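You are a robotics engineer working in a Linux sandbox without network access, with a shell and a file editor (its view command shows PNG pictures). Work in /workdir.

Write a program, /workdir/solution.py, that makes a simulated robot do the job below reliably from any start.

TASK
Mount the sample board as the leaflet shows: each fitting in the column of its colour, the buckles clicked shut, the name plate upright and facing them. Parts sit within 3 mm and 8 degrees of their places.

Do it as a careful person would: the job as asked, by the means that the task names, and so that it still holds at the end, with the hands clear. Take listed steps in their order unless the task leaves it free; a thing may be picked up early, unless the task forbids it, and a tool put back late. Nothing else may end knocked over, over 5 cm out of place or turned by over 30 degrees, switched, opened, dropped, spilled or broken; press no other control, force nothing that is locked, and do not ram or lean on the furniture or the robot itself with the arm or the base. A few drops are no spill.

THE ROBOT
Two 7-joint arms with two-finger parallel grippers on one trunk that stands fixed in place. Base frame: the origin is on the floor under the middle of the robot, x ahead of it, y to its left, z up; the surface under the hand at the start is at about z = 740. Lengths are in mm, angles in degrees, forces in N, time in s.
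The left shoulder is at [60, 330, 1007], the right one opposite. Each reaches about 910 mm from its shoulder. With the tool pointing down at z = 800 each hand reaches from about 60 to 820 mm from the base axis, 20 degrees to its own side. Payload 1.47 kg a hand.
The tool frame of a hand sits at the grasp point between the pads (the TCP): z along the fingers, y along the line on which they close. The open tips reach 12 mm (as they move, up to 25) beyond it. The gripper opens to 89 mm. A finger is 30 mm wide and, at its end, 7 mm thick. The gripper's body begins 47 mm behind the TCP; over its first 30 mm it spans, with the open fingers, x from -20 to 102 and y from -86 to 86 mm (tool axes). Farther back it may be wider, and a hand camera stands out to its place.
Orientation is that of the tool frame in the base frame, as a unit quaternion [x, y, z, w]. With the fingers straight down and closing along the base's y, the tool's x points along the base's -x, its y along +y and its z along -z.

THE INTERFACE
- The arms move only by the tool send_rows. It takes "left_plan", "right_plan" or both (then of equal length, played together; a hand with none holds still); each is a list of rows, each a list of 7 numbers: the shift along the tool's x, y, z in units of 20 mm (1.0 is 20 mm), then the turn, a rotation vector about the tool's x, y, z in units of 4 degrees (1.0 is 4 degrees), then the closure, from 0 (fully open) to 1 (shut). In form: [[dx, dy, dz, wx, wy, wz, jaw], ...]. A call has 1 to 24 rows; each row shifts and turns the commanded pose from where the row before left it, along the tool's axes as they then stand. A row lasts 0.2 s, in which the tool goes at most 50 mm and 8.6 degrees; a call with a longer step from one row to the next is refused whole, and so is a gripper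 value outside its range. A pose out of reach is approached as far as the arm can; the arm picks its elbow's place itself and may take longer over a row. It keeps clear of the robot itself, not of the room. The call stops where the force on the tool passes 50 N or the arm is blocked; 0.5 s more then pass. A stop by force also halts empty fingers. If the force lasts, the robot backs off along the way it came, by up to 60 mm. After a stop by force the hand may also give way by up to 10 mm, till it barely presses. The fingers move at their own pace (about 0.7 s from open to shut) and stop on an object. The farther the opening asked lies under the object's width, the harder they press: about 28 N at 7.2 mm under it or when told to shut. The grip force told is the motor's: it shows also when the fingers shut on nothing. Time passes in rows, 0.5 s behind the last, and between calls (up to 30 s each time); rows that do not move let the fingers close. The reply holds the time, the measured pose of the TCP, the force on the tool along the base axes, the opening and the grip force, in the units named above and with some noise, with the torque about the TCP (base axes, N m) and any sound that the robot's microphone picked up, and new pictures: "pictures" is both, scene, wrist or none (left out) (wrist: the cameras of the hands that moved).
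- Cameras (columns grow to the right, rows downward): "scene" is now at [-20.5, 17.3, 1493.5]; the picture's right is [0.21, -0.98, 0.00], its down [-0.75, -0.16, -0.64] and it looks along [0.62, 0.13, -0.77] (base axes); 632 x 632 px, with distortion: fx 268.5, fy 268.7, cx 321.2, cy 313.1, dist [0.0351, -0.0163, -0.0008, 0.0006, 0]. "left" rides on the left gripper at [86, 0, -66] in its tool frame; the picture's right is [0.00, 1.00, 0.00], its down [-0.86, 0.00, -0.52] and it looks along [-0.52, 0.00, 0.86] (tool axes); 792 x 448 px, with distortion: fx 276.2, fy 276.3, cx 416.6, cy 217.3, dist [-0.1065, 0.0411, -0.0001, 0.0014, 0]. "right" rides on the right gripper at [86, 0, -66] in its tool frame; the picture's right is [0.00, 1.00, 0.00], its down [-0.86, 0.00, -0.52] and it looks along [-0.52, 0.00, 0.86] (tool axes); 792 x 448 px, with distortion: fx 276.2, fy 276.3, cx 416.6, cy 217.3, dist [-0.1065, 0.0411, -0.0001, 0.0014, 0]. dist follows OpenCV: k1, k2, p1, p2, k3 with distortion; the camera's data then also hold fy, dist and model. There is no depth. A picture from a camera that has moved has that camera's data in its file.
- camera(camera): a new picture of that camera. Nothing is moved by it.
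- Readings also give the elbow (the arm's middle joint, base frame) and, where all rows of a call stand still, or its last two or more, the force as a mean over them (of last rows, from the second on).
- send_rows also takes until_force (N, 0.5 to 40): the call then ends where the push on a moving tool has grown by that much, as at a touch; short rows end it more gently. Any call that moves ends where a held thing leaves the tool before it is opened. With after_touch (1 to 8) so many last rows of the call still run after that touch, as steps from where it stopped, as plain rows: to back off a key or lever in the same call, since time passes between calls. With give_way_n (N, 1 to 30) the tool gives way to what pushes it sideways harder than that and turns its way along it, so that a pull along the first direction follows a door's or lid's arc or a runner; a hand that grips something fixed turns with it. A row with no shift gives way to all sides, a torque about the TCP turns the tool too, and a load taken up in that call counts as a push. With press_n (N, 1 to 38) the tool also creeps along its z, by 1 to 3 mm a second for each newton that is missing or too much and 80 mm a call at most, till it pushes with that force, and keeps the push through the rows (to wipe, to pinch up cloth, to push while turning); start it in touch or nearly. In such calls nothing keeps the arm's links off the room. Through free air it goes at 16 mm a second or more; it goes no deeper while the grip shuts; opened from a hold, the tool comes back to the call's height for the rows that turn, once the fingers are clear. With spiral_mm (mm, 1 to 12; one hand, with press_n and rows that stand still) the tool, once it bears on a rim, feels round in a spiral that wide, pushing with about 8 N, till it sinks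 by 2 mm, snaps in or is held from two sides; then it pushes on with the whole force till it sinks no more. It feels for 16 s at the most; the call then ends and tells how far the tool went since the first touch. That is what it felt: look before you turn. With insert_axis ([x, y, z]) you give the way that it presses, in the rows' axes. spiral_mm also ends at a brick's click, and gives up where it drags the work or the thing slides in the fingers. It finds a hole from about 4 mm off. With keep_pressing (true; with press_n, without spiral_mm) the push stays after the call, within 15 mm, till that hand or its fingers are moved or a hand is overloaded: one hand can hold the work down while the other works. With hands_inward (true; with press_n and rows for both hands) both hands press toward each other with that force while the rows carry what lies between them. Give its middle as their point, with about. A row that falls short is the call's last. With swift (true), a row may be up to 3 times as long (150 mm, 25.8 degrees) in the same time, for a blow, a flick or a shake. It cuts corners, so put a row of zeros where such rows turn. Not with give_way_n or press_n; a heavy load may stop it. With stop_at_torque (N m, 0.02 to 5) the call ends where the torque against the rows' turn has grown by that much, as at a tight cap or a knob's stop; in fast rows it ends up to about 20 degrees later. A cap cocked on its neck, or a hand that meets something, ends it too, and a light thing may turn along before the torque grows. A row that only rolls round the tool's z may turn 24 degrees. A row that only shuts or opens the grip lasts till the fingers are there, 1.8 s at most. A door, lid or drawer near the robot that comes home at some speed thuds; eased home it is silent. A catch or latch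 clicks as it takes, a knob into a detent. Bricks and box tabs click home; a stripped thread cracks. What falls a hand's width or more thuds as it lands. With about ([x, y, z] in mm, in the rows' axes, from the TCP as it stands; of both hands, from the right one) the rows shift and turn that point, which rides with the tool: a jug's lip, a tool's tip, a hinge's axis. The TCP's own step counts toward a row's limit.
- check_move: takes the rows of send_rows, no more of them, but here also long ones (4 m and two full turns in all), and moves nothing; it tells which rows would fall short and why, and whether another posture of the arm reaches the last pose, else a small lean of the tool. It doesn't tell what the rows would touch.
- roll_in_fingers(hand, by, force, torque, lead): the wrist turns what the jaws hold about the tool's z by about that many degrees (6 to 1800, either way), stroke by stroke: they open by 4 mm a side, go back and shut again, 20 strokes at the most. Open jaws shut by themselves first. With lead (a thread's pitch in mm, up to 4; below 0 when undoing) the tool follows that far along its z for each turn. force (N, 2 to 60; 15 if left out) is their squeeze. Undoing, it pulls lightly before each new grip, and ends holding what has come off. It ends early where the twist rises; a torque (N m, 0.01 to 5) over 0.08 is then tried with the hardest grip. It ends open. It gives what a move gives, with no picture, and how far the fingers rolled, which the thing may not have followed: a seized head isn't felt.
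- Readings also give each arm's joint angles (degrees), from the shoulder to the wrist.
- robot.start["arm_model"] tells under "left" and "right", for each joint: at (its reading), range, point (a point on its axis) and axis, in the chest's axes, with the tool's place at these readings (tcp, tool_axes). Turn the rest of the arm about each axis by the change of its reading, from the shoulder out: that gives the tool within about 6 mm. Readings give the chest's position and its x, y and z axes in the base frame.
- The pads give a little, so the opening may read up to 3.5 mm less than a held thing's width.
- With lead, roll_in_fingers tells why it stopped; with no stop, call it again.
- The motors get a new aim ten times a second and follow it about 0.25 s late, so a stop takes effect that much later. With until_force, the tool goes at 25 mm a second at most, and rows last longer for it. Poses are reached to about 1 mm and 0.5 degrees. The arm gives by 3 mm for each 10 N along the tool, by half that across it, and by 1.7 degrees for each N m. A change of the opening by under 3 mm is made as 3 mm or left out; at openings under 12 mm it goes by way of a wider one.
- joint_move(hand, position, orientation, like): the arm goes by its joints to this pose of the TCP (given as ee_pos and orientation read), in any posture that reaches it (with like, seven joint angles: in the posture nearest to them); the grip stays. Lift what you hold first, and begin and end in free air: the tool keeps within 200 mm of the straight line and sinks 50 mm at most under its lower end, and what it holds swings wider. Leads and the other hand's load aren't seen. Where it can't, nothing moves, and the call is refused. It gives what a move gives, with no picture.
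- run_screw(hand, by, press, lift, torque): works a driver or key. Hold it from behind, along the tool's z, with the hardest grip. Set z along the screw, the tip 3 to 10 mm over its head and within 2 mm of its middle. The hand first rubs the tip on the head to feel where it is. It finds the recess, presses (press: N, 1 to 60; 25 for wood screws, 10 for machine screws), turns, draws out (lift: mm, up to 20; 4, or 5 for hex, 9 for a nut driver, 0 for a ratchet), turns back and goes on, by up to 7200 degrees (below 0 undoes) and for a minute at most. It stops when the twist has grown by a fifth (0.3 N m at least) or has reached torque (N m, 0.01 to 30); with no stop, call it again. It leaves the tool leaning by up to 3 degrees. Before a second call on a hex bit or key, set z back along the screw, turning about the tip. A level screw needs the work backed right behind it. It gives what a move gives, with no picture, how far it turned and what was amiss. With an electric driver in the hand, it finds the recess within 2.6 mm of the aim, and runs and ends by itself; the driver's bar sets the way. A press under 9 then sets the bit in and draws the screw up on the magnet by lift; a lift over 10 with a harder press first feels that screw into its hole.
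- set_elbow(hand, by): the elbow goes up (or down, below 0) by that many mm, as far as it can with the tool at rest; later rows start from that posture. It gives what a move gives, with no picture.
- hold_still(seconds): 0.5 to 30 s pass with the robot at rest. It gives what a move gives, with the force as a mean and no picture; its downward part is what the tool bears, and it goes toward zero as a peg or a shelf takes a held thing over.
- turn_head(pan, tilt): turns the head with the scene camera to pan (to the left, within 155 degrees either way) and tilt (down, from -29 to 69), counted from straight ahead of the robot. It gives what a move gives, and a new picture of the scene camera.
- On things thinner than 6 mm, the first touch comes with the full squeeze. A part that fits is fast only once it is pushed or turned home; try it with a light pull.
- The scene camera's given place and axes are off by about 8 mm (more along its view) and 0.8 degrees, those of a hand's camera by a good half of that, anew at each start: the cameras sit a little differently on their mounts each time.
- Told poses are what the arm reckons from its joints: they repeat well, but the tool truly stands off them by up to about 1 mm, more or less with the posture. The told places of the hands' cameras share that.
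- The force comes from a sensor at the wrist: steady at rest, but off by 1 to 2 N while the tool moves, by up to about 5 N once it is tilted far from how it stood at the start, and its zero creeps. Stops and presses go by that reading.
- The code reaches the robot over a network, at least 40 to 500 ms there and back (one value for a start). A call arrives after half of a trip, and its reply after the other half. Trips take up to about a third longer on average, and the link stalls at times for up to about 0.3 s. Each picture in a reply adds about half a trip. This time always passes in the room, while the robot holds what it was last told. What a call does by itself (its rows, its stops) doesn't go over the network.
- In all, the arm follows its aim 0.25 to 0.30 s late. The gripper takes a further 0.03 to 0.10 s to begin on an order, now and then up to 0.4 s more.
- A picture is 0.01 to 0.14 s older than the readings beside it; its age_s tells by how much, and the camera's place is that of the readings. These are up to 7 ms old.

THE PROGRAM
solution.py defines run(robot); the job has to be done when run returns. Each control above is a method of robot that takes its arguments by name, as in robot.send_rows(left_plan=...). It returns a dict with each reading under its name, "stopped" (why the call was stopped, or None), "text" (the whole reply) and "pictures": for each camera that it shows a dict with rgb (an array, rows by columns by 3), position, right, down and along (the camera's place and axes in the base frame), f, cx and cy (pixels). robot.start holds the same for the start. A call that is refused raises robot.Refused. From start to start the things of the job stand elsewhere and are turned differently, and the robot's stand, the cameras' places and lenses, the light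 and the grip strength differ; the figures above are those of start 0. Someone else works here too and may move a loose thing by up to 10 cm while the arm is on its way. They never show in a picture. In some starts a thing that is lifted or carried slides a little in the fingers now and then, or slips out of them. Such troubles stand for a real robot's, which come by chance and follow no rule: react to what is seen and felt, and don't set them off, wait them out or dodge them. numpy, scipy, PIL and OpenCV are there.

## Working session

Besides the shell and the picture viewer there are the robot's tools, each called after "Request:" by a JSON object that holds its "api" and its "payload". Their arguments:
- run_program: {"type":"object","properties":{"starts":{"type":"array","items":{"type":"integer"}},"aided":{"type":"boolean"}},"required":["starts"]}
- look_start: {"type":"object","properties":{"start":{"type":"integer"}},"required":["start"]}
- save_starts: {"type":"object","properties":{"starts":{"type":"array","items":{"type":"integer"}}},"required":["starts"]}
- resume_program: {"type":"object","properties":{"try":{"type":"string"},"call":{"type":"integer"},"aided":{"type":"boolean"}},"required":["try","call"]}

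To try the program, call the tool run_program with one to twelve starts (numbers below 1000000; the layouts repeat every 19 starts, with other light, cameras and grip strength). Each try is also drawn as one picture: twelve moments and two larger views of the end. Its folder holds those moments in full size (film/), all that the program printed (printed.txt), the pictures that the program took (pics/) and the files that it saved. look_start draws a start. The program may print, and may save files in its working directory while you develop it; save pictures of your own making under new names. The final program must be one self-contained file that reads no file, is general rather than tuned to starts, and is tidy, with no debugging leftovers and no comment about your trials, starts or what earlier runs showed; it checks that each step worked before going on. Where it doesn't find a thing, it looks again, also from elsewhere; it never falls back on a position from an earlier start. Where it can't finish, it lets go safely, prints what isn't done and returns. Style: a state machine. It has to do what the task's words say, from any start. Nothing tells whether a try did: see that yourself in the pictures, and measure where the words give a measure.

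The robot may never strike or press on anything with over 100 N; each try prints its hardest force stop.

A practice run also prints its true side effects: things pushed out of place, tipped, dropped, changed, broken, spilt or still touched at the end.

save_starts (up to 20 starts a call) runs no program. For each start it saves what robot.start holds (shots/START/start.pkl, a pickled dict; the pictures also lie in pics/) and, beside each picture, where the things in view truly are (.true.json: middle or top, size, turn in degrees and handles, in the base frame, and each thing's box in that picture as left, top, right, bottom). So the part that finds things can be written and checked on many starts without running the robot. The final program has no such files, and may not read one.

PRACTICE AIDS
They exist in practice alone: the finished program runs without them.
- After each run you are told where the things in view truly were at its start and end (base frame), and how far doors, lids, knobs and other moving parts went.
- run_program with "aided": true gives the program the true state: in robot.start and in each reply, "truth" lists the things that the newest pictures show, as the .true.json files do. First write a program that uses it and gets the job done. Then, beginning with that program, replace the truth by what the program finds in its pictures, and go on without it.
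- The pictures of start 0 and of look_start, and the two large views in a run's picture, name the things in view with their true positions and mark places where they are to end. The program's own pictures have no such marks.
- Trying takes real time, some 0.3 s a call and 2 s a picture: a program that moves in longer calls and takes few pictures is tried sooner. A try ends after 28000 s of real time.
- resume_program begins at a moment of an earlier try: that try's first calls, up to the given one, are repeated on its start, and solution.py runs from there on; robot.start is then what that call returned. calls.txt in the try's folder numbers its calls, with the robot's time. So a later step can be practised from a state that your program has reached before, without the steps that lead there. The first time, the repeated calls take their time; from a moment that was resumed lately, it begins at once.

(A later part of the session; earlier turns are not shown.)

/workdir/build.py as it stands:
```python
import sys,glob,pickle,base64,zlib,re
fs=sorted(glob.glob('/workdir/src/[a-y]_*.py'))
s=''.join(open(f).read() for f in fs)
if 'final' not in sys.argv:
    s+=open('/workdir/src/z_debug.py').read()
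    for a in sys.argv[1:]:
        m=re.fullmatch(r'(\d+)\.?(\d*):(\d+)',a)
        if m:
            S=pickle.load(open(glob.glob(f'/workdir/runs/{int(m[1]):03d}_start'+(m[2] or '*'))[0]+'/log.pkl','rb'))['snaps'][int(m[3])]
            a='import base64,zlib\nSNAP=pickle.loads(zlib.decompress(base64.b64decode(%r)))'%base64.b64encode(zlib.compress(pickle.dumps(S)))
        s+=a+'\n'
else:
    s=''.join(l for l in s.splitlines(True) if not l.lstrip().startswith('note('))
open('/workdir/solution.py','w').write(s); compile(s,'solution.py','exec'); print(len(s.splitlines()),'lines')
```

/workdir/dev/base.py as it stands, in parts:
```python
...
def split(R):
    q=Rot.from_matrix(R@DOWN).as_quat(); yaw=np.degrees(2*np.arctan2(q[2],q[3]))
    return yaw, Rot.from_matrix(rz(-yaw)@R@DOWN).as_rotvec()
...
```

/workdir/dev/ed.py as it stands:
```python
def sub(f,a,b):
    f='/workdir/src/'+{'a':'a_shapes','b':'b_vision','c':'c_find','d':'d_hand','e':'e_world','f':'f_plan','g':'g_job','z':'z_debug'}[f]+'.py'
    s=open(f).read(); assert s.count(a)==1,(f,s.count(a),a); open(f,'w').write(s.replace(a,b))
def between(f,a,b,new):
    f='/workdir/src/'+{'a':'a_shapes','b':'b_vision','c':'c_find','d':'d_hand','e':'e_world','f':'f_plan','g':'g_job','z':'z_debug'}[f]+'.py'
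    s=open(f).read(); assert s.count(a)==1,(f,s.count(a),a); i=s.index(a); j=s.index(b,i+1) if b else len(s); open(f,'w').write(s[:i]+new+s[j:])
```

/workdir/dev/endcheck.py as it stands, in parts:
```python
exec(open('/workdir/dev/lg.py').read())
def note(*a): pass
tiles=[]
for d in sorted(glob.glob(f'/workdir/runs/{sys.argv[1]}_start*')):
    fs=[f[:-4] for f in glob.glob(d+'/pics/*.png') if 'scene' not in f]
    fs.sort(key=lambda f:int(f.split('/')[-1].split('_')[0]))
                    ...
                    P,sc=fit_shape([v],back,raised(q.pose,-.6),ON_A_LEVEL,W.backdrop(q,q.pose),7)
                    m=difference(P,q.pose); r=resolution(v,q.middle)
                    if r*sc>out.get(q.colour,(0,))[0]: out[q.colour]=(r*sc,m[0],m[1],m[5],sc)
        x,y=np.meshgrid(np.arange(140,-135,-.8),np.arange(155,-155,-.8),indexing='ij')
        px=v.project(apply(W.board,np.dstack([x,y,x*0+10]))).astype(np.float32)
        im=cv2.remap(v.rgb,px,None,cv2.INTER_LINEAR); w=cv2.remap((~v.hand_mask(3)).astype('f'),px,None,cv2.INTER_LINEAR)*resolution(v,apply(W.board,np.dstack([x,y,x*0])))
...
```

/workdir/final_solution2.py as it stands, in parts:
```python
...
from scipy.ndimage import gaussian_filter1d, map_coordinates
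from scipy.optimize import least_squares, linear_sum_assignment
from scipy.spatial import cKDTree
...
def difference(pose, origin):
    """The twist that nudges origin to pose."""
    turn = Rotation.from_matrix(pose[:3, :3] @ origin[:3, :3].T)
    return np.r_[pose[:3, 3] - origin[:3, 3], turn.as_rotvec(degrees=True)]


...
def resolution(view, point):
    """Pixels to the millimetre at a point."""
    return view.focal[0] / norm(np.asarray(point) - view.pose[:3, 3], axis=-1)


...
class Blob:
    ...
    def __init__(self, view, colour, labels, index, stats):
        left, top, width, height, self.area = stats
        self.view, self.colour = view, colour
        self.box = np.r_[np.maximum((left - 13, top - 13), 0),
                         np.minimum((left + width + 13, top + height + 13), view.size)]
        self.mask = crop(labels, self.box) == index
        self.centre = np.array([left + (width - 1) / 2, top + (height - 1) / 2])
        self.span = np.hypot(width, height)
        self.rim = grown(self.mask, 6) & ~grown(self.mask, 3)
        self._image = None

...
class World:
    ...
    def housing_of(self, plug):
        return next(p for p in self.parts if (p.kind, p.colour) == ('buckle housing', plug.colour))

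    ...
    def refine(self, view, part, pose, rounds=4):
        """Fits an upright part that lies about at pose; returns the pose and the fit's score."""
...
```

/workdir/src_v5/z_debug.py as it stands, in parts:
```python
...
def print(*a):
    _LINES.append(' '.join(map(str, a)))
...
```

```bash
cd /workdir && python - <<'EOF'
s=open('dev/endcheck.py').read()
s=s.replace("""m=difference(P,q.pose); r=resolution(v,q.middle)
""","""m=difference(P,q.pose); r=resolution(v,q.middle)
                    if '-v' in sys.argv:
                        h=W.housing_of(q); H,hs=W.refine(v,h,h.pose,7); print('  ',d[-3:],f[-9:],q.colour,'prong',m[[0,1,5]].round(1),'housing',difference(H,h.pose)[[0,1,5]].round(1),'board share %.2f res %.2f'%(sh,r))
""").replace("{sys.argv[1]}_start*","{sys.argv[1]}_start{sys.argv[2] if len(sys.argv)>2 else \"\"}*")
open('dev/endcheck.py','w').write(s)
exec(open('dev/ed.py').read())
sub('a','least_squares, linear_sum_assignment','least_squares')
sub('c','left, top, width, height, self.area = stats','left, top, width, height, _ = stats')
EOF
python dev/endcheck.py 053 811 -v; python build.py final; diff solution.py final_solution2.py; cp solution.py final_solution2.py; md5sum solution.py; rm -rf src_v5; cp -r src src_v5
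```

```text
   811 621_right white prong [-1.2 -1.2 -0.6] housing [-1.3 -1.1  0.2] board share 0.69 res 1.09
   811 621_right purple prong [-1.2 -2.9  0.4] housing [-1.2 -2.9 -0.1] board share 0.69 res 1.14
   811 621_right orange prong [-1.7 -1.3  1.5] housing [-1.6 -2.5 -0.7] board share 0.69 res 1.04
   811 623_right white prong [-1.3  0.2 -0.7] housing [-1.   2.2 -4.9] board share 0.93 res 0.89
   811 623_right purple prong [-1.3  0.6  0. ] housing [-0.2  0.6  0.5] board share 0.93 res 1.05
   811 623_right orange prong [-1.5  0.4 -0.8] housing [-0.8  0.3 -0.4] board share 0.93 res 1.14
811 {'white': (-1.2, -1.2, -0.6, 1.0), 'purple': (-1.2, -2.9, 0.4, 0.9), 'orange': (-1.5, 0.4, -0.8, 0.9)}
2576 lines
14c14
< from scipy.optimize import least_squares
---
> from scipy.optimize import least_squares, linear_sum_assignment
746c746
<         left, top, width, height, _ = stats
---
>         left, top, width, height, self.area = stats
2fd2947e1f58274840d0d377c24c2046  solution.py
```

View /workdir/runs/053_start811/film.png

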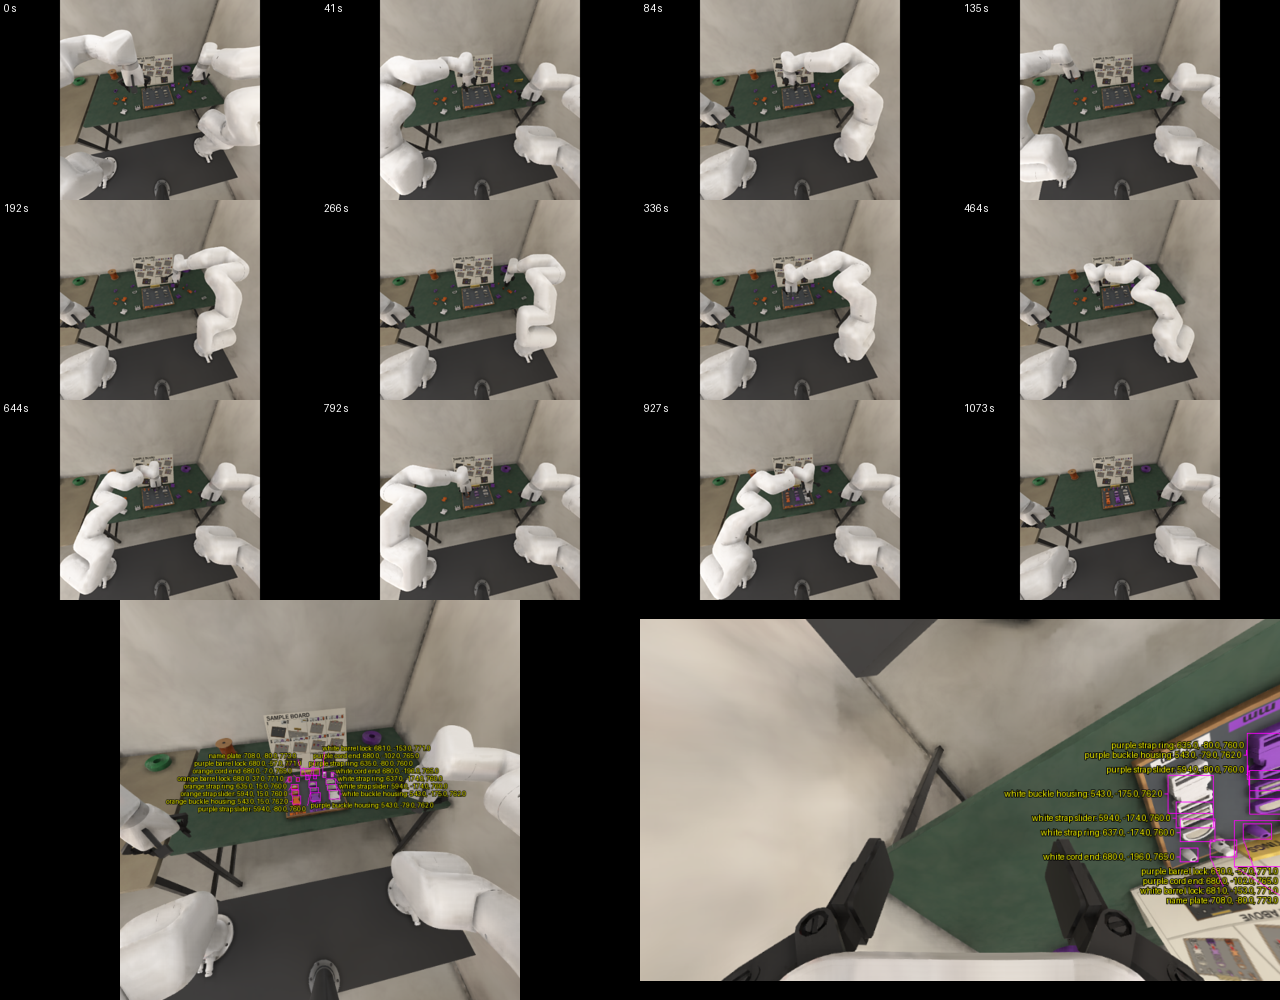

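Request:
{"api": "run_program", "payload": {"starts": [812,813,814,815,816,817,818,40021,55555,123457,314159,777001]}}

```text
start 812: the program ran to its end; ended at 948 s after 498 calls; force stops 0; side effects: none; picture: runs/054_start812/film.png
truly, at the start (base frame, mm): orange buckle housing middle [457.0, 487.0, 746.0], turned -110.0 degrees; orange strap slider middle [564.0, 288.0, 744.0], turned -90.0 degrees; orange strap ring middle [644.0, 357.0, 744.0], turned 148.0 degrees; orange barrel lock middle [392.0, -352.0, 755.0], turned -103.0 degrees; orange cord end middle [350.0, -107.0, 749.0], turned 26.0 degrees; purple buckle housing middle [427.0, -138.0, 746.0], turned -101.0 degrees; purple strap slider middle [313.0, 150.0, 744.0], turned -173.0 degrees; purple strap ring middle [431.0, 424.0, 744.0], turned -44.0 degrees; purple barrel lock middle [522.0, -372.0, 755.0], turned -122.0 degrees; purple cord end middle [296.0, -117.0, 749.0], turned -12.0 degrees; white buckle housing middle [342.0, 433.0, 746.0], turned -104.0 degrees; white strap slider middle [470.0, -414.0, 744.0], turned -7.0 degrees; white strap ring middle [629.0, 260.0, 744.0], turned 1.0 degrees; white barrel lock middle [432.0, -233.0, 755.0], turned -161.0 degrees; white cord end middle [323.0, 284.0, 749.0], turned 95.0 degrees; name plate middle [657.0, -68.0, 756.0], turned -85.0 degrees
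truly, at the end (base frame, mm): orange buckle housing middle [442.0, 165.0, 762.0], turned -90.0 degrees; orange strap slider middle [495.0, 164.0, 760.0], turned 91.0 degrees; orange strap ring middle [535.0, 165.0, 760.0], turned -90.0 degrees; orange barrel lock middle [580.0, 187.0, 771.0], turned -89.0 degrees; orange cord end middle [580.0, 143.0, 765.0], turned 70.0 degrees; purple buckle housing middle [443.0, 71.0, 762.0], turned -90.0 degrees; purple strap slider middle [494.0, 71.0, 760.0], turned 91.0 degrees; purple strap ring middle [536.0, 70.0, 760.0], turned -90.0 degrees; purple barrel lock middle [580.0, 93.0, 771.0], turned -91.0 degrees; purple cord end middle [580.0, 48.0, 765.0], turned 19.0 degrees; white buckle housing middle [444.0, -25.0, 762.0], turned -90.0 degrees; white strap slider middle [495.0, -24.0, 760.0], turned 90.0 degrees; white strap ring middle [536.0, -25.0, 760.0], turned -90.0 degrees; white barrel lock middle [581.0, -2.0, 771.0], turned -90.0 degrees; white cord end middle [580.0, -47.0, 765.0], turned 65.0 degrees; name plate middle [608.0, 71.0, 773.0], turned -90.0 degrees
The board is mounted.

start 813: the program ran to its end; ended at 896 s after 530 calls; force stops 0; side effects: none; picture: runs/054_start813/film.png
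truly, at the start (base frame, mm): orange buckle housing middle [531.0, 335.0, 746.0], turned -114.0 degrees; orange strap slider middle [622.0, 298.0, 744.0], turned -85.0 degrees; orange strap ring middle [605.0, 168.0, 744.0], turned 47.0 degrees; orange barrel lock middle [439.0, -315.0, 755.0], turned -165.0 degrees; orange cord end middle [423.0, -225.0, 749.0], turned -85.0 degrees; purple buckle housing middle [724.0, -226.0, 746.0], turned -90.0 degrees; purple strap slider middle [671.0, 223.0, 744.0], turned 118.0 degrees; purple strap ring middle [680.0, 292.0, 744.0], turned 127.0 degrees; purple barrel lock middle [493.0, -495.0, 755.0], turned 170.0 degrees; purple cord end middle [616.0, -254.0, 749.0], turned -163.0 degrees; white buckle housing middle [452.0, 250.0, 746.0], turned -93.0 degrees; white strap slider middle [507.0, -314.0, 744.0], turned -54.0 degrees; white strap ring middle [814.0, 416.0, 744.0], turned -160.0 degrees; white barrel lock middle [636.0, -497.0, 755.0], turned -113.0 degrees; white cord end middle [769.0, 130.0, 749.0], turned -127.0 degrees; name plate middle [832.0, -318.0, 756.0], turned -174.0 degrees
truly, at the end (base frame, mm): orange buckle housing middle [542.0, 66.0, 762.0], turned -90.0 degrees; orange strap slider middle [595.0, 65.0, 760.0], turned -90.0 degrees; orange strap ring middle [635.0, 65.0, 760.0], turned -90.0 degrees; orange barrel lock middle [681.0, 87.0, 771.0], turned -90.0 degrees; orange cord end middle [680.0, 43.0, 765.0], turned -70.0 degrees; purple buckle housing middle [543.0, -30.0, 762.0], turned -90.0 degrees; purple strap slider middle [594.0, -30.0, 760.0], turned 90.0 degrees; purple strap ring middle [636.0, -30.0, 760.0], turned -90.0 degrees; purple barrel lock middle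 [680.0, -7.0, 771.0], turned -91.0 degrees; purple cord end middle [680.0, -52.0, 765.0], turned -147.0 degrees; white buckle housing middle [543.0, -125.0, 762.0], turned -90.0 degrees; white strap slider middle [594.0, -125.0, 760.0], turned 90.0 degrees; white strap ring middle [636.0, -124.0, 760.0], turned -89.0 degrees; white barrel lock middle [679.0, -102.0, 771.0], turned -85.0 degrees; white cord end middle [680.0, -147.0, 765.0], turned -67.0 degrees; name plate middle [708.0, -30.0, 773.0], turned -90.0 degrees
The board is mounted.

start 814: the program ran to its end; ended at 872 s after 520 calls; force stops 0; side effects: none; picture: runs/054_start814/film.png
truly, at the start (base frame, mm): orange buckle housing middle [422.0, 330.0, 746.0], turned -72.0 degrees; orange strap slider middle [424.0, 391.0, 744.0], turned -63.0 degrees; orange strap ring middle [268.0, 219.0, 744.0], turned 115.0 degrees; orange barrel lock middle [543.0, -261.0, 755.0], turned 47.0 degrees; orange cord end middle [454.0, -288.0, 749.0], turned 64.0 degrees; purple buckle housing middle [491.0, -195.0, 746.0], turned -79.0 degrees; purple strap slider middle [472.0, 240.0, 744.0], turned -144.0 degrees; purple strap ring middle [581.0, 235.0, 744.0], turned -53.0 degrees; purple barrel lock middle [272.0, -114.0, 755.0], turned 146.0 degrees; purple cord end middle [578.0, -170.0, 749.0], turned -103.0 degrees; white buckle housing middle [338.0, 370.0, 746.0], turned -111.0 degrees; white strap slider middle [375.0, -362.0, 744.0], turned -33.0 degrees; white strap ring middle [532.0, 335.0, 744.0], turned -64.0 degrees; white barrel lock middle [506.0, -420.0, 755.0], turned 13.0 degrees; white cord end middle [427.0, 498.0, 749.0], turned 54.0 degrees; name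 plate middle [332.0, -472.0, 756.0], turned -1.0 degrees
truly, at the end (base frame, mm): orange buckle housing middle [393.0, 116.0, 762.0], turned -91.0 degrees; orange strap slider middle [444.0, 115.0, 760.0], turned -90.0 degrees; orange strap ring middle [484.0, 115.0, 760.0], turned -90.0 degrees; orange barrel lock middle [530.0, 138.0, 771.0], turned 92.0 degrees; orange cord end middle [530.0, 93.0, 765.0], turned 94.0 degrees; purple buckle housing middle [393.0, 20.0, 762.0], turned -90.0 degrees; purple strap slider middle [445.0, 20.0, 760.0], turned 90.0 degrees; purple strap ring middle [486.0, 20.0, 760.0], turned -90.0 degrees; purple barrel lock middle [530.0, 43.0, 771.0], turned -87.0 degrees; purple cord end middle [530.0, -1.0, 765.0], turned -89.0 degrees; white buckle housing middle [393.0, -75.0, 762.0], turned -90.0 degrees; white strap slider middle [443.0, -74.0, 760.0], turned 90.0 degrees; white strap ring middle [486.0, -75.0, 760.0], turned -90.0 degrees; white barrel lock middle [530.0, -52.0, 771.0], turned 88.0 degrees; white cord end middle [530.0, -97.0, 765.0], turned -7.0 degrees; name plate middle [558.0, 20.0, 773.0], turned -90.0 degrees
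The board is mounted.

start 815: the program ran to its end; ended at 1074 s after 511 calls; force stops 0; side effects: none; picture: runs/054_start815/film.png
truly, at the start (base frame, mm): orange buckle housing middle [574.0, 341.0, 746.0], turned -91.0 degrees; orange strap slider middle [573.0, 396.0, 744.0], turned 94.0 degrees; orange strap ring middle [578.0, 277.0, 744.0], turned -18.0 degrees; orange barrel lock middle [424.0, -365.0, 755.0], turned 31.0 degrees; orange cord end middle [543.0, -415.0, 749.0], turned -18.0 degrees; purple buckle housing middle [622.0, -182.0, 746.0], turned -82.0 degrees; purple strap slider middle [373.0, 431.0, 744.0], turned 18.0 degrees; purple barrel lock middle [467.0, -291.0, 755.0], turned 33.0 degrees; purple cord end middle [401.0, -112.0, 749.0], turned 52.0 degrees; white buckle housing middle [443.0, 386.0, 746.0], turned -83.0 degrees; white strap slider middle [522.0, -298.0, 744.0], turned 79.0 degrees; white strap ring middle [556.0, 535.0, 744.0], turned 177.0 degrees; white barrel lock middle [572.0, -221.0, 755.0], turned 11.0 degrees; white cord end middle [449.0, 484.0, 749.0], turned 101.0 degrees; name plate middle [358.0, -211.0, 756.0], turned 99.0 degrees; orange buckle prong middle [645.0, -349.0, 746.0], turned -110.0 degrees
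truly, at the end (base frame, mm): orange buckle housing middle [492.0, 165.0, 762.0], turned -90.0 degrees; orange strap slider middle [544.0, 165.0, 760.0], turned 90.0 degrees; orange strap ring middle [584.0, 165.0, 760.0], turned -90.0 degrees; orange barrel lock middle [630.0, 187.0, 771.0], turned 91.0 degrees; orange cord end middle [630.0, 143.0, 765.0], turned 12.0 degrees; purple buckle housing middle [493.0, 71.0, 762.0], turned -90.0 degrees; purple strap slider middle [545.0, 70.0, 760.0], turned -90.0 degrees; purple strap ring middle [586.0, 70.0, 760.0], turned -90.0 degrees; purple barrel lock middle [630.0, 93.0, 771.0], turned 87.0 degrees; purple cord end middle [631.0, 48.0, 765.0], turned 7.0 degrees; white buckle housing middle [493.0, -25.0, 762.0], turned -90.0 degrees; white strap slider middle [545.0, -24.0, 760.0], turned 90.0 degrees; white strap ring middle [586.0, -25.0, 760.0], turned -89.0 degrees; white barrel lock middle [630.0, -2.0, 771.0], turned 89.0 degrees; white cord end middle [630.0, -47.0, 765.0], turned 56.0 degrees; name plate middle [658.0, 70.0, 773.0], turned -90.0 degrees
The board is mounted.

start 816: the program ran to its end; ended at 891 s after 514 calls; force stops 0; side effects: none; picture: runs/054_start816/film.png
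truly, at the start (base frame, mm): orange buckle housing middle [429.0, 459.0, 746.0], turned -89.0 degrees; orange strap slider middle [636.0, 298.0, 744.0], turned -15.0 degrees; orange strap ring middle [560.0, 432.0, 744.0], turned -117.0 degrees; orange barrel lock middle [460.0, -361.0, 755.0], turned 78.0 degrees; orange cord end middle [409.0, -321.0, 749.0], turned -49.0 degrees; purple buckle housing middle [597.0, -136.0, 746.0], turned -94.0 degrees; purple strap slider middle [367.0, 471.0, 744.0], turned -64.0 degrees; purple strap ring middle [643.0, 411.0, 744.0], turned -73.0 degrees; purple barrel lock middle [786.0, -214.0, 755.0], turned -1.0 degrees; purple cord end middle [692.0, -164.0, 749.0], turned 162.0 degrees; white buckle housing middle [502.0, 342.0, 746.0], turned -86.0 degrees; white strap slider middle [446.0, -159.0, 744.0], turned -20.0 degrees; white strap ring middle [418.0, 322.0, 744.0], turned 65.0 degrees; white barrel lock middle [719.0, 37.0, 755.0], turned 116.0 degrees; white cord end middle [586.0, 263.0, 749.0], turned 22.0 degrees; name plate middle [663.0, -226.0, 756.0], turned 20.0 degrees
truly, at the end (base frame, mm): orange buckle housing middle [492.0, 166.0, 762.0], turned -90.0 degrees; orange strap slider middle [545.0, 165.0, 760.0], turned -89.0 degrees; orange strap ring middle [584.0, 165.0, 760.0], turned -90.0 degrees; orange barrel lock middle [629.0, 187.0, 771.0], turned 92.0 degrees; orange cord end middle [630.0, 143.0, 765.0], turned -4.0 degrees; purple buckle housing middle [493.0, 70.0, 762.0], turned -90.0 degrees; purple strap slider middle [545.0, 70.0, 760.0], turned 90.0 degrees; purple strap ring middle [585.0, 70.0, 760.0], turned -90.0 degrees; purple barrel lock middle [630.0, 92.0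, 771.0], turned -91.0 degrees; purple cord end middle [630.0, 48.0, 765.0], turned 178.0 degrees; white buckle housing middle [493.0, -25.0, 762.0], turned -90.0 degrees; white strap slider middle [545.0, -25.0, 760.0], turned -90.0 degrees; white strap ring middle [587.0, -25.0, 760.0], turned -90.0 degrees; white barrel lock middle [630.0, -3.0, 771.0], turned -89.0 degrees; white cord end middle [630.0, -47.0, 765.0], turned -8.0 degrees; name plate middle [658.0, 71.0, 773.0], turned -90.0 degrees
The board is mounted.

start 817: the program ran to its end; ended at 942 s after 533 calls; force stops 0; side effects: none; picture: runs/054_start817/film.png
truly, at the start (base frame, mm): orange buckle housing middle [477.0, 431.0, 746.0], turned -107.0 degrees; orange strap slider middle [426.0, 332.0, 744.0], turned 161.0 degrees; orange strap ring middle [668.0, 524.0, 744.0], turned -119.0 degrees; orange barrel lock middle [507.0, -223.0, 755.0], turned -119.0 degrees; orange cord end middle [534.0, -317.0, 749.0], turned -10.0 degrees; purple buckle housing middle [579.0, -135.0, 746.0], turned -106.0 degrees; purple strap slider middle [737.0, 326.0, 744.0], turned 31.0 degrees; purple strap ring middle [595.0, 543.0, 744.0], turned 32.0 degrees; purple barrel lock middle [416.0, 3.0, 755.0], turned -158.0 degrees; purple cord end middle [553.0, -282.0, 749.0], turned 176.0 degrees; white buckle housing middle [528.0, 351.0, 746.0], turned -81.0 degrees; white strap slider middle [597.0, -217.0, 744.0], turned -152.0 degrees; white strap ring middle [463.0, 551.0, 744.0], turned -149.0 degrees; white barrel lock middle [762.0, -338.0, 755.0], turned 156.0 degrees; white cord end middle [596.0, 272.0, 749.0], turned -1.0 degrees; name plate middle [736.0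, -222.0, 756.0], turned 167.0 degrees
truly, at the end (base frame, mm): orange buckle housing middle [542.0, 165.0, 762.0], turned -90.0 degrees; orange strap slider middle [594.0, 165.0, 760.0], turned 90.0 degrees; orange strap ring middle [635.0, 165.0, 760.0], turned -90.0 degrees; orange barrel lock middle [680.0, 187.0, 771.0], turned -90.0 degrees; orange cord end middle [680.0, 143.0, 765.0], turned 20.0 degrees; purple buckle housing middle [543.0, 71.0, 762.0], turned -90.0 degrees; purple strap slider middle [595.0, 70.0, 760.0], turned -90.0 degrees; purple strap ring middle [636.0, 70.0, 760.0], turned -90.0 degrees; purple barrel lock middle [680.0, 93.0, 771.0], turned 90.0 degrees; purple cord end middle [680.0, 48.0, 765.0], turned -154.0 degrees; white buckle housing middle [543.0, -25.0, 762.0], turned -90.0 degrees; white strap slider middle [595.0, -24.0, 760.0], turned -90.0 degrees; white strap ring middle [636.0, -25.0, 760.0], turned -90.0 degrees; white barrel lock middle [680.0, -3.0, 771.0], turned -90.0 degrees; white cord end middle [680.0, -46.0, 765.0], turned 59.0 degrees; name plate middle [708.0, 70.0, 773.0], turned -90.0 degrees
The board is mounted.

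start 818: the program ran to its end; ended at 1066 s after 537 calls; force stops 0; side effects: none; picture: runs/054_start818/film.png
truly, at the start (base frame, mm): orange buckle housing middle [470.0, 297.0, 746.0], turned -79.0 degrees; orange strap slider middle [528.0, 115.0, 744.0], turned 17.0 degrees; orange strap ring middle [387.0, 211.0, 744.0], turned -139.0 degrees; orange barrel lock middle [678.0, -280.0, 755.0], turned -39.0 degrees; orange cord end middle [549.0, -542.0, 749.0], turned 11.0 degrees; purple buckle housing middle [576.0, -305.0, 746.0], turned -100.0 degrees; purple strap slider middle [371.0, 9.0, 744.0], turned 109.0 degrees; purple strap ring middle [702.0, 194.0, 744.0], turned 74.0 degrees; purple barrel lock middle [369.0, -344.0, 755.0], turned 106.0 degrees; purple cord end middle [548.0, -374.0, 749.0], turned 137.0 degrees; white buckle housing middle [512.0, 179.0, 746.0], turned -100.0 degrees; white strap slider middle [646.0, -360.0, 744.0], turned -74.0 degrees; white strap ring middle [643.0, 325.0, 744.0], turned -131.0 degrees; white barrel lock middle [655.0, -431.0, 755.0], turned 96.0 degrees; white cord end middle [639.0, 177.0, 749.0], turned -74.0 degrees; name plate middle [690.0, -488.0, 756.0], turned -84.0 degrees
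truly, at the end (base frame, mm): orange buckle housing middle [493.0, 16.0, 762.0], turned -90.0 degrees; orange strap slider middle [545.0, 15.0, 760.0], turned 90.0 degrees; orange strap ring middle [585.0, 15.0, 760.0], turned -90.0 degrees; orange barrel lock middle [630.0, 37.0, 771.0], turned 89.0 degrees; purple buckle housing middle [494.0, -79.0, 762.0], turned -90.0 degrees; purple strap slider middle [544.0, -80.0, 760.0], turned 90.0 degrees; purple strap ring middle [585.0, -80.0, 760.0], turned -89.0 degrees; purple barrel lock middle [630.0, -57.0, 771.0], turned -92.0 degrees; purple cord end middle [631.0, -102.0, 765.0], turned 167.0 degrees; white buckle housing middle [493.0, -175.0, 762.0], turned -90.0 degrees; white strap slider middle [545.0, -174.0, 760.0], turned 90.0 degrees; white strap ring middle [587.0, -174.0, 760.0], turned -90.0 degrees; white barrel lock middle [630.0, -152.0, 771.0], turned -93.0 degrees; white cord end middle [631.0, -197.0, 765.0], turned -14.0 degrees; name plate middle [658.0, -80.0, 773.0], turned -90.0 degrees; orange buckle prong middle [471.0, 16.0, 762.0], turned -90.0 degrees
The board is mounted.

start 40021: the program ran to its end; ended at 1215 s after 653 calls; force stops 0; side effects: none; picture: runs/054_start40021/film.png
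truly, at the start (base frame, mm): orange buckle housing middle [549.0, 459.0, 746.0], turned -76.0 degrees; orange strap slider middle [592.0, 383.0, 744.0], turned -84.0 degrees; orange strap ring middle [641.0, 388.0, 744.0], turned -15.0 degrees; orange barrel lock middle [349.0, -9.0, 755.0], turned 34.0 degrees; orange cord end middle [668.0, -152.0, 749.0], turned 139.0 degrees; purple buckle housing middle [605.0, -123.0, 746.0], turned -65.0 degrees; purple strap slider middle [692.0, 317.0, 744.0], turned -81.0 degrees; purple strap ring middle [617.0, 321.0, 744.0], turned 30.0 degrees; purple barrel lock middle [363.0, -364.0, 755.0], turned 32.0 degrees; purple cord end middle [460.0, -79.0, 749.0], turned -156.0 degrees; white buckle housing middle [414.0, 434.0, 746.0], turned -79.0 degrees; white strap slider middle [391.0, -284.0, 744.0], turned -85.0 degrees; white strap ring middle [620.0, 528.0, 744.0], turned 172.0 degrees; white barrel lock middle [604.0, -331.0, 755.0], turned -149.0 degrees; white cord end middle [452.0, 516.0, 749.0], turned -98.0 degrees; name plate middle [558.0, -191.0, 756.0], turned 19.0 degrees
truly, at the end (base frame, mm): orange buckle housing middle [493.0, 216.0, 762.0], turned -90.0 degrees; orange strap slider middle [544.0, 215.0, 760.0], turned 91.0 degrees; orange strap ring middle [585.0, 216.0, 760.0], turned -90.0 degrees; orange barrel lock middle [630.0, 237.0, 771.0], turned 91.0 degrees; orange cord end middle [630.0, 193.0, 765.0], turned 170.0 degrees; purple buckle housing middle [493.0, 121.0, 762.0], turned -90.0 degrees; purple strap slider middle [544.0, 120.0, 760.0], turned -90.0 degrees; purple strap ring middle [585.0, 120.0, 760.0], turned -90.0 degrees; purple barrel lock middle [630.0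, 143.0, 771.0], turned 90.0 degrees; purple cord end middle [630.0, 98.0, 765.0], turned -141.0 degrees; white buckle housing middle [494.0, 26.0, 762.0], turned -90.0 degrees; white strap slider middle [544.0, 26.0, 760.0], turned 90.0 degrees; white strap ring middle [585.0, 25.0, 760.0], turned -90.0 degrees; white barrel lock middle [630.0, 48.0, 771.0], turned 95.0 degrees; white cord end middle [630.0, 3.0, 765.0], turned -143.0 degrees; name plate middle [658.0, 120.0, 773.0], turned -90.0 degrees
The white barrel lock slipped out of the fingers.
The orange barrel lock slipped out of the fingers.
The board is mounted.

start 55555: the program ran to its end; ended at 924 s after 557 calls; force stops 0; side effects: none; picture: runs/054_start55555/film.png
truly, at the start (base frame, mm): orange buckle housing middle [429.0, 459.0, 746.0], turned -89.0 degrees; orange strap slider middle [636.0, 298.0, 744.0], turned -15.0 degrees; orange strap ring middle [560.0, 432.0, 744.0], turned -117.0 degrees; orange barrel lock middle [460.0, -361.0, 755.0], turned 78.0 degrees; orange cord end middle [409.0, -321.0, 749.0], turned -49.0 degrees; purple buckle housing middle [597.0, -136.0, 746.0], turned -94.0 degrees; purple strap slider middle [367.0, 471.0, 744.0], turned -64.0 degrees; purple strap ring middle [643.0, 411.0, 744.0], turned -73.0 degrees; purple barrel lock middle [786.0, -214.0, 755.0], turned -1.0 degrees; purple cord end middle [692.0, -164.0, 749.0], turned 162.0 degrees; white buckle housing middle [502.0, 342.0, 746.0], turned -86.0 degrees; white strap slider middle [446.0, -159.0, 744.0], turned -20.0 degrees; white strap ring middle [418.0, 322.0, 744.0], turned 65.0 degrees; white barrel lock middle [719.0, 37.0, 755.0], turned 116.0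 degrees; white cord end middle [586.0, 263.0, 749.0], turned 22.0 degrees; name plate middle [663.0, -226.0, 756.0], turned 20.0 degrees
truly, at the end (base frame, mm): orange buckle housing middle [493.0, 165.0, 762.0], turned -90.0 degrees; orange strap slider middle [545.0, 165.0, 760.0], turned -90.0 degrees; orange strap ring middle [584.0, 166.0, 760.0], turned -90.0 degrees; orange barrel lock middle [631.0, 187.0, 771.0], turned 91.0 degrees; orange cord end middle [630.0, 143.0, 765.0], turned -4.0 degrees; purple buckle housing middle [493.0, 70.0, 762.0], turned -90.0 degrees; purple strap slider middle [544.0, 71.0, 760.0], turned 90.0 degrees; purple strap ring middle [586.0, 70.0, 760.0], turned -90.0 degrees; purple barrel lock middle [630.0, 92.0, 771.0], turned -90.0 degrees; purple cord end middle [630.0, 49.0, 765.0], turned -164.0 degrees; white buckle housing middle [493.0, -25.0, 762.0], turned -90.0 degrees; white strap slider middle [544.0, -25.0, 760.0], turned -90.0 degrees; white strap ring middle [587.0, -25.0, 760.0], turned -90.0 degrees; white barrel lock middle [630.0, -2.0, 771.0], turned -89.0 degrees; white cord end middle [630.0, -46.0, 765.0], turned -8.0 degrees; name plate middle [658.0, 71.0, 773.0], turned -90.0 degrees
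The board is mounted.

start 123457: the program ran to its end; ended at 958 s after 489 calls; force stops 0; side effects: none; picture: runs/054_start123457/film.png
truly, at the start (base frame, mm): orange buckle housing middle [457.0, 487.0, 746.0], turned -110.0 degrees; orange strap slider middle [564.0, 288.0, 744.0], turned -90.0 degrees; orange strap ring middle [644.0, 357.0, 744.0], turned 148.0 degrees; orange barrel lock middle [392.0, -352.0, 755.0], turned -103.0 degrees; orange cord end middle [350.0, -107.0, 749.0], turned 26.0 degrees; purple buckle housing middle [427.0, -138.0, 746.0], turned -101.0 degrees; purple strap slider middle [313.0, 150.0, 744.0], turned -173.0 degrees; purple strap ring middle [431.0, 424.0, 744.0], turned -44.0 degrees; purple barrel lock middle [522.0, -372.0, 755.0], turned -122.0 degrees; purple cord end middle [296.0, -117.0, 749.0], turned -12.0 degrees; white buckle housing middle [342.0, 433.0, 746.0], turned -104.0 degrees; white strap slider middle [470.0, -414.0, 744.0], turned -7.0 degrees; white strap ring middle [629.0, 260.0, 744.0], turned 1.0 degrees; white barrel lock middle [432.0, -233.0, 755.0], turned -161.0 degrees; white cord end middle [323.0, 284.0, 749.0], turned 95.0 degrees; name plate middle [657.0, -68.0, 756.0], turned -85.0 degrees
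truly, at the end (base frame, mm): orange buckle housing middle [443.0, 165.0, 762.0], turned -90.0 degrees; orange strap slider middle [494.0, 165.0, 760.0], turned 90.0 degrees; orange strap ring middle [534.0, 165.0, 760.0], turned -90.0 degrees; orange barrel lock middle [579.0, 187.0, 771.0], turned 92.0 degrees; orange cord end middle [580.0, 143.0, 765.0], turned 71.0 degrees; purple buckle housing middle [443.0, 70.0, 762.0], turned -90.0 degrees; purple strap slider middle [494.0, 70.0, 760.0], turned 90.0 degrees; purple strap ring middle [536.0, 70.0, 760.0], turned -90.0 degrees; purple barrel lock middle [580.0, 93.0, 771.0], turned -91.0 degrees; purple cord end middle [581.0, 48.0, 765.0], turned 18.0 degrees; white buckle housing middle [443.0, -25.0, 762.0], turned -90.0 degrees; white strap slider middle [494.0, -24.0, 760.0], turned 90.0 degrees; white strap ring middle [537.0, -25.0, 760.0], turned -90.0 degrees; white barrel lock middle [580.0, -3.0, 771.0], turned -90.0 degrees; white cord end middle [580.0, -47.0, 765.0], turned 61.0 degrees; name plate middle [608.0, 70.0, 773.0], turned -90.0 degrees
The board is mounted.

start 314159: the program ran to its end; ended at 1049 s after 535 calls; force stops 0; side effects: none; picture: runs/054_start314159/film.png
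truly, at the start (base frame, mm): orange buckle housing middle [613.0, 249.0, 746.0], turned -116.0 degrees; orange strap slider middle [577.0, 335.0, 744.0], turned 52.0 degrees; orange strap ring middle [629.0, 322.0, 744.0], turned -110.0 degrees; orange barrel lock middle [636.0, -379.0, 755.0], turned 175.0 degrees; orange cord end middle [726.0, -356.0, 749.0], turned -129.0 degrees; purple buckle housing middle [712.0, -282.0, 746.0], turned -104.0 degrees; purple strap slider middle [787.0, 168.0, 744.0], turned 138.0 degrees; purple strap ring middle [749.0, 350.0, 744.0], turned -21.0 degrees; purple barrel lock middle [677.0, -433.0, 755.0], turned 126.0 degrees; purple cord end middle [576.0, -494.0, 749.0], turned -115.0 degrees; white buckle housing middle [465.0, 245.0, 746.0], turned -119.0 degrees; white strap slider middle [476.0, -545.0, 744.0], turned -74.0 degrees; white strap ring middle [687.0, 145.0, 744.0], turned 100.0 degrees; white barrel lock middle [638.0, -278.0, 755.0], turned -9.0 degrees; white cord end middle [550.0, 235.0, 749.0], turned 1.0 degrees; name plate middle [723.0, -593.0, 756.0], turned -93.0 degrees
truly, at the end (base frame, mm): orange buckle housing middle [543.0, 15.0, 762.0], turned -90.0 degrees; orange strap slider middle [595.0, 16.0, 760.0], turned -90.0 degrees; orange strap ring middle [635.0, 15.0, 760.0], turned -90.0 degrees; orange barrel lock middle [680.0, 38.0, 771.0], turned 91.0 degrees; purple buckle housing middle [543.0, -80.0, 762.0], turned -90.0 degrees; purple strap slider middle [595.0, -79.0, 760.0], turned 91.0 degrees; purple strap ring middle [636.0, -80.0, 760.0], turned -90.0 degrees; purple barrel lock middle [680.0, -58.0, 771.0], turned -88.0 degrees; purple cord end middle [680.0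, -101.0, 765.0], turned -70.0 degrees; white buckle housing middle [543.0, -174.0, 762.0], turned -90.0 degrees; white strap slider middle [594.0, -175.0, 760.0], turned 90.0 degrees; white strap ring middle [636.0, -174.0, 760.0], turned -90.0 degrees; white barrel lock middle [680.0, -152.0, 771.0], turned -91.0 degrees; white cord end middle [680.0, -196.0, 765.0], turned 60.0 degrees; name plate middle [708.0, -80.0, 773.0], turned -90.0 degrees; orange buckle prong middle [521.0, 15.0, 762.0], turned -90.0 degrees
The board is mounted.

start 777001: the program ran to its end; ended at 1116 s after 536 calls; force stops 0; side effects: none; picture: runs/054_start777001/film.png
truly, at the start (base frame, mm): orange buckle housing middle [531.0, 335.0, 746.0], turned -114.0 degrees; orange strap slider middle [622.0, 298.0, 744.0], turned -85.0 degrees; orange strap ring middle [605.0, 168.0, 744.0], turned 47.0 degrees; orange barrel lock middle [439.0, -315.0, 755.0], turned -165.0 degrees; orange cord end middle [423.0, -225.0, 749.0], turned -85.0 degrees; purple buckle housing middle [724.0, -226.0, 746.0], turned -90.0 degrees; purple strap slider middle [671.0, 223.0, 744.0], turned 118.0 degrees; purple strap ring middle [680.0, 292.0, 744.0], turned 127.0 degrees; purple barrel lock middle [493.0, -495.0, 755.0], turned 170.0 degrees; purple cord end middle [616.0, -254.0, 749.0], turned -163.0 degrees; white buckle housing middle [452.0, 250.0, 746.0], turned -93.0 degrees; white strap slider middle [507.0, -314.0, 744.0], turned -54.0 degrees; white strap ring middle [814.0, 416.0, 744.0], turned -160.0 degrees; white barrel lock middle [636.0, -497.0, 755.0], turned -113.0 degrees; white cord end middle [769.0, 130.0, 749.0], turned -127.0 degrees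; name plate middle [832.0, -318.0, 756.0], turned -174.0 degrees
truly, at the end (base frame, mm): orange buckle housing middle [543.0, 65.0, 762.0], turned -90.0 degrees; orange strap slider middle [595.0, 65.0, 760.0], turned -90.0 degrees; orange strap ring middle [635.0, 65.0, 760.0], turned -89.0 degrees; orange barrel lock middle [680.0, 87.0, 771.0], turned 92.0 degrees; orange cord end middle [680.0, 43.0, 765.0], turned -69.0 degrees; purple buckle housing middle [543.0, -29.0, 762.0], turned -90.0 degrees; purple strap slider middle [595.0, -30.0, 760.0], turned 90.0 degrees; purple strap ring middle [636.0, -30.0, 760.0], turned -90.0 degrees; purple barrel lock middle [681.0, -8.0, 771.0], turned -89.0 degrees; purple cord end middle [680.0, -51.0, 765.0], turned -147.0 degrees; white buckle housing middle [543.0, -125.0, 762.0], turned -90.0 degrees; white strap slider middle [594.0, -124.0, 760.0], turned 90.0 degrees; white strap ring middle [636.0, -124.0, 760.0], turned -89.0 degrees; white barrel lock middle [680.0, -102.0, 771.0], turned -89.0 degrees; white cord end middle [680.0, -146.0, 765.0], turned -67.0 degrees; name plate middle [708.0, -30.0, 773.0], turned -90.0 degrees
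The board is mounted.
```

```bash
cd /workdir && python dev/endcheck.py 054; grep -c slipped runs/054_*/printed.txt; cat > dev/endcord.py <<'EOF'
exec(open('/workdir/dev/lg.py').read())
def note(*a): pass
tiles=[]
for st in ('818','314159'):
    d=f'/workdir/runs/054_start{st}'
    fs=sorted((f[:-4] for f in glob.glob(d+'/pics/*.png') if 'scene' not in f),key=lambda f:int(f.split('/')[-1].split('_')[0]))
    tiles.append(cv2.imread(fs[-1]+'.png')); cv2.putText(tiles[-1],st,(5,20),0,.7,(0,255,255),2)
cv2.imwrite('/workdir/v/b.png',np.hstack(tiles))
EOF
python dev/endcord.py
```

```text
457 {'white': (-0.9, -0.1, 0.3, 1.0), 'purple': (-0.7, 0.2, -0.2, 1.0), 'orange': (-0.9, -0.3, 0.1, 0.9)}
159 {'white': (-1.0, 0.2, 0.1, 1.0), 'purple': (-1.2, 0.2, 0.8, 1.0), 'orange': (-1.5, 0.1, -0.7, 1.0)}
021 {'orange': (-2.3, 3.1, 1.7, 0.8), 'purple': (1.6, 2.3, -4.6, 0.2)}
555 {'white': (-0.8, -0.0, 0.0, 1.0), 'purple': (-1.1, -0.4, 0.3, 1.0), 'orange': (-1.2, 0.1, 0.5, 1.0)}
001 {'white': (-0.9, -0.1, 0.0, 1.0), 'purple': (-0.9, 1.0, 0.7, 1.0), 'orange': (-1.4, 0.3, 0.4, 0.9)}
812 {'white': (-0.6, -0.0, -0.2, 1.0), 'purple': (-1.0, 1.1, -0.1, 1.0), 'orange': (-1.5, -0.2, 0.2, 0.9)}
813 {'white': (-1.2, 0.1, -0.3, 1.0), 'purple': (-1.1, -0.1, -0.1, 1.0), 'orange': (-1.6, 0.5, -0.3, 0.9)}
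814 {'white': (-1.1, 0.3, 0.0, 1.0), 'purple': (-1.1, 0.1, 0.1, 1.0), 'orange': (-1.0, 0.7, -0.3, 1.0)}
815 {'white': (-1.1, -0.6, -0.3, 1.0), 'purple': (-1.2, 0.5, 0.2, 1.0), 'orange': (-1.5, 0.4, 0.0, 0.9)}
816 {'white': (-1.0, -0.4, 0.1, 1.0), 'purple': (-1.0, -0.1, 0.1, 1.0), 'orange': (-1.5, 0.3, 0.9, 0.9)}
817 {'white': (-1.0, 0.2, 0.2, 0.9), 'purple': (-1.4, 0.4, 0.1, 1.0), 'orange': (-1.7, 0.3, 0.8, 0.9)}
818 {'white': (-1.0, 0.1, 0.2, 1.0), 'purple': (-0.7, 0.7, 0.5, 1.0), 'orange': (-1.0, 0.8, 0.1, 1.0)}
runs/054_start123457/printed.txt:0
runs/054_start314159/printed.txt:0
runs/054_start40021/printed.txt:2
runs/054_start55555/printed.txt:0
runs/054_start777001/printed.txt:0
runs/054_start812/printed.txt:0
runs/054_start813/printed.txt:0
runs/054_start814/printed.txt:0
runs/054_start815/printed.txt:0
runs/054_start816/printed.txt:0
runs/054_start817/printed.txt:0
runs/054_start818/printed.txt:0
```

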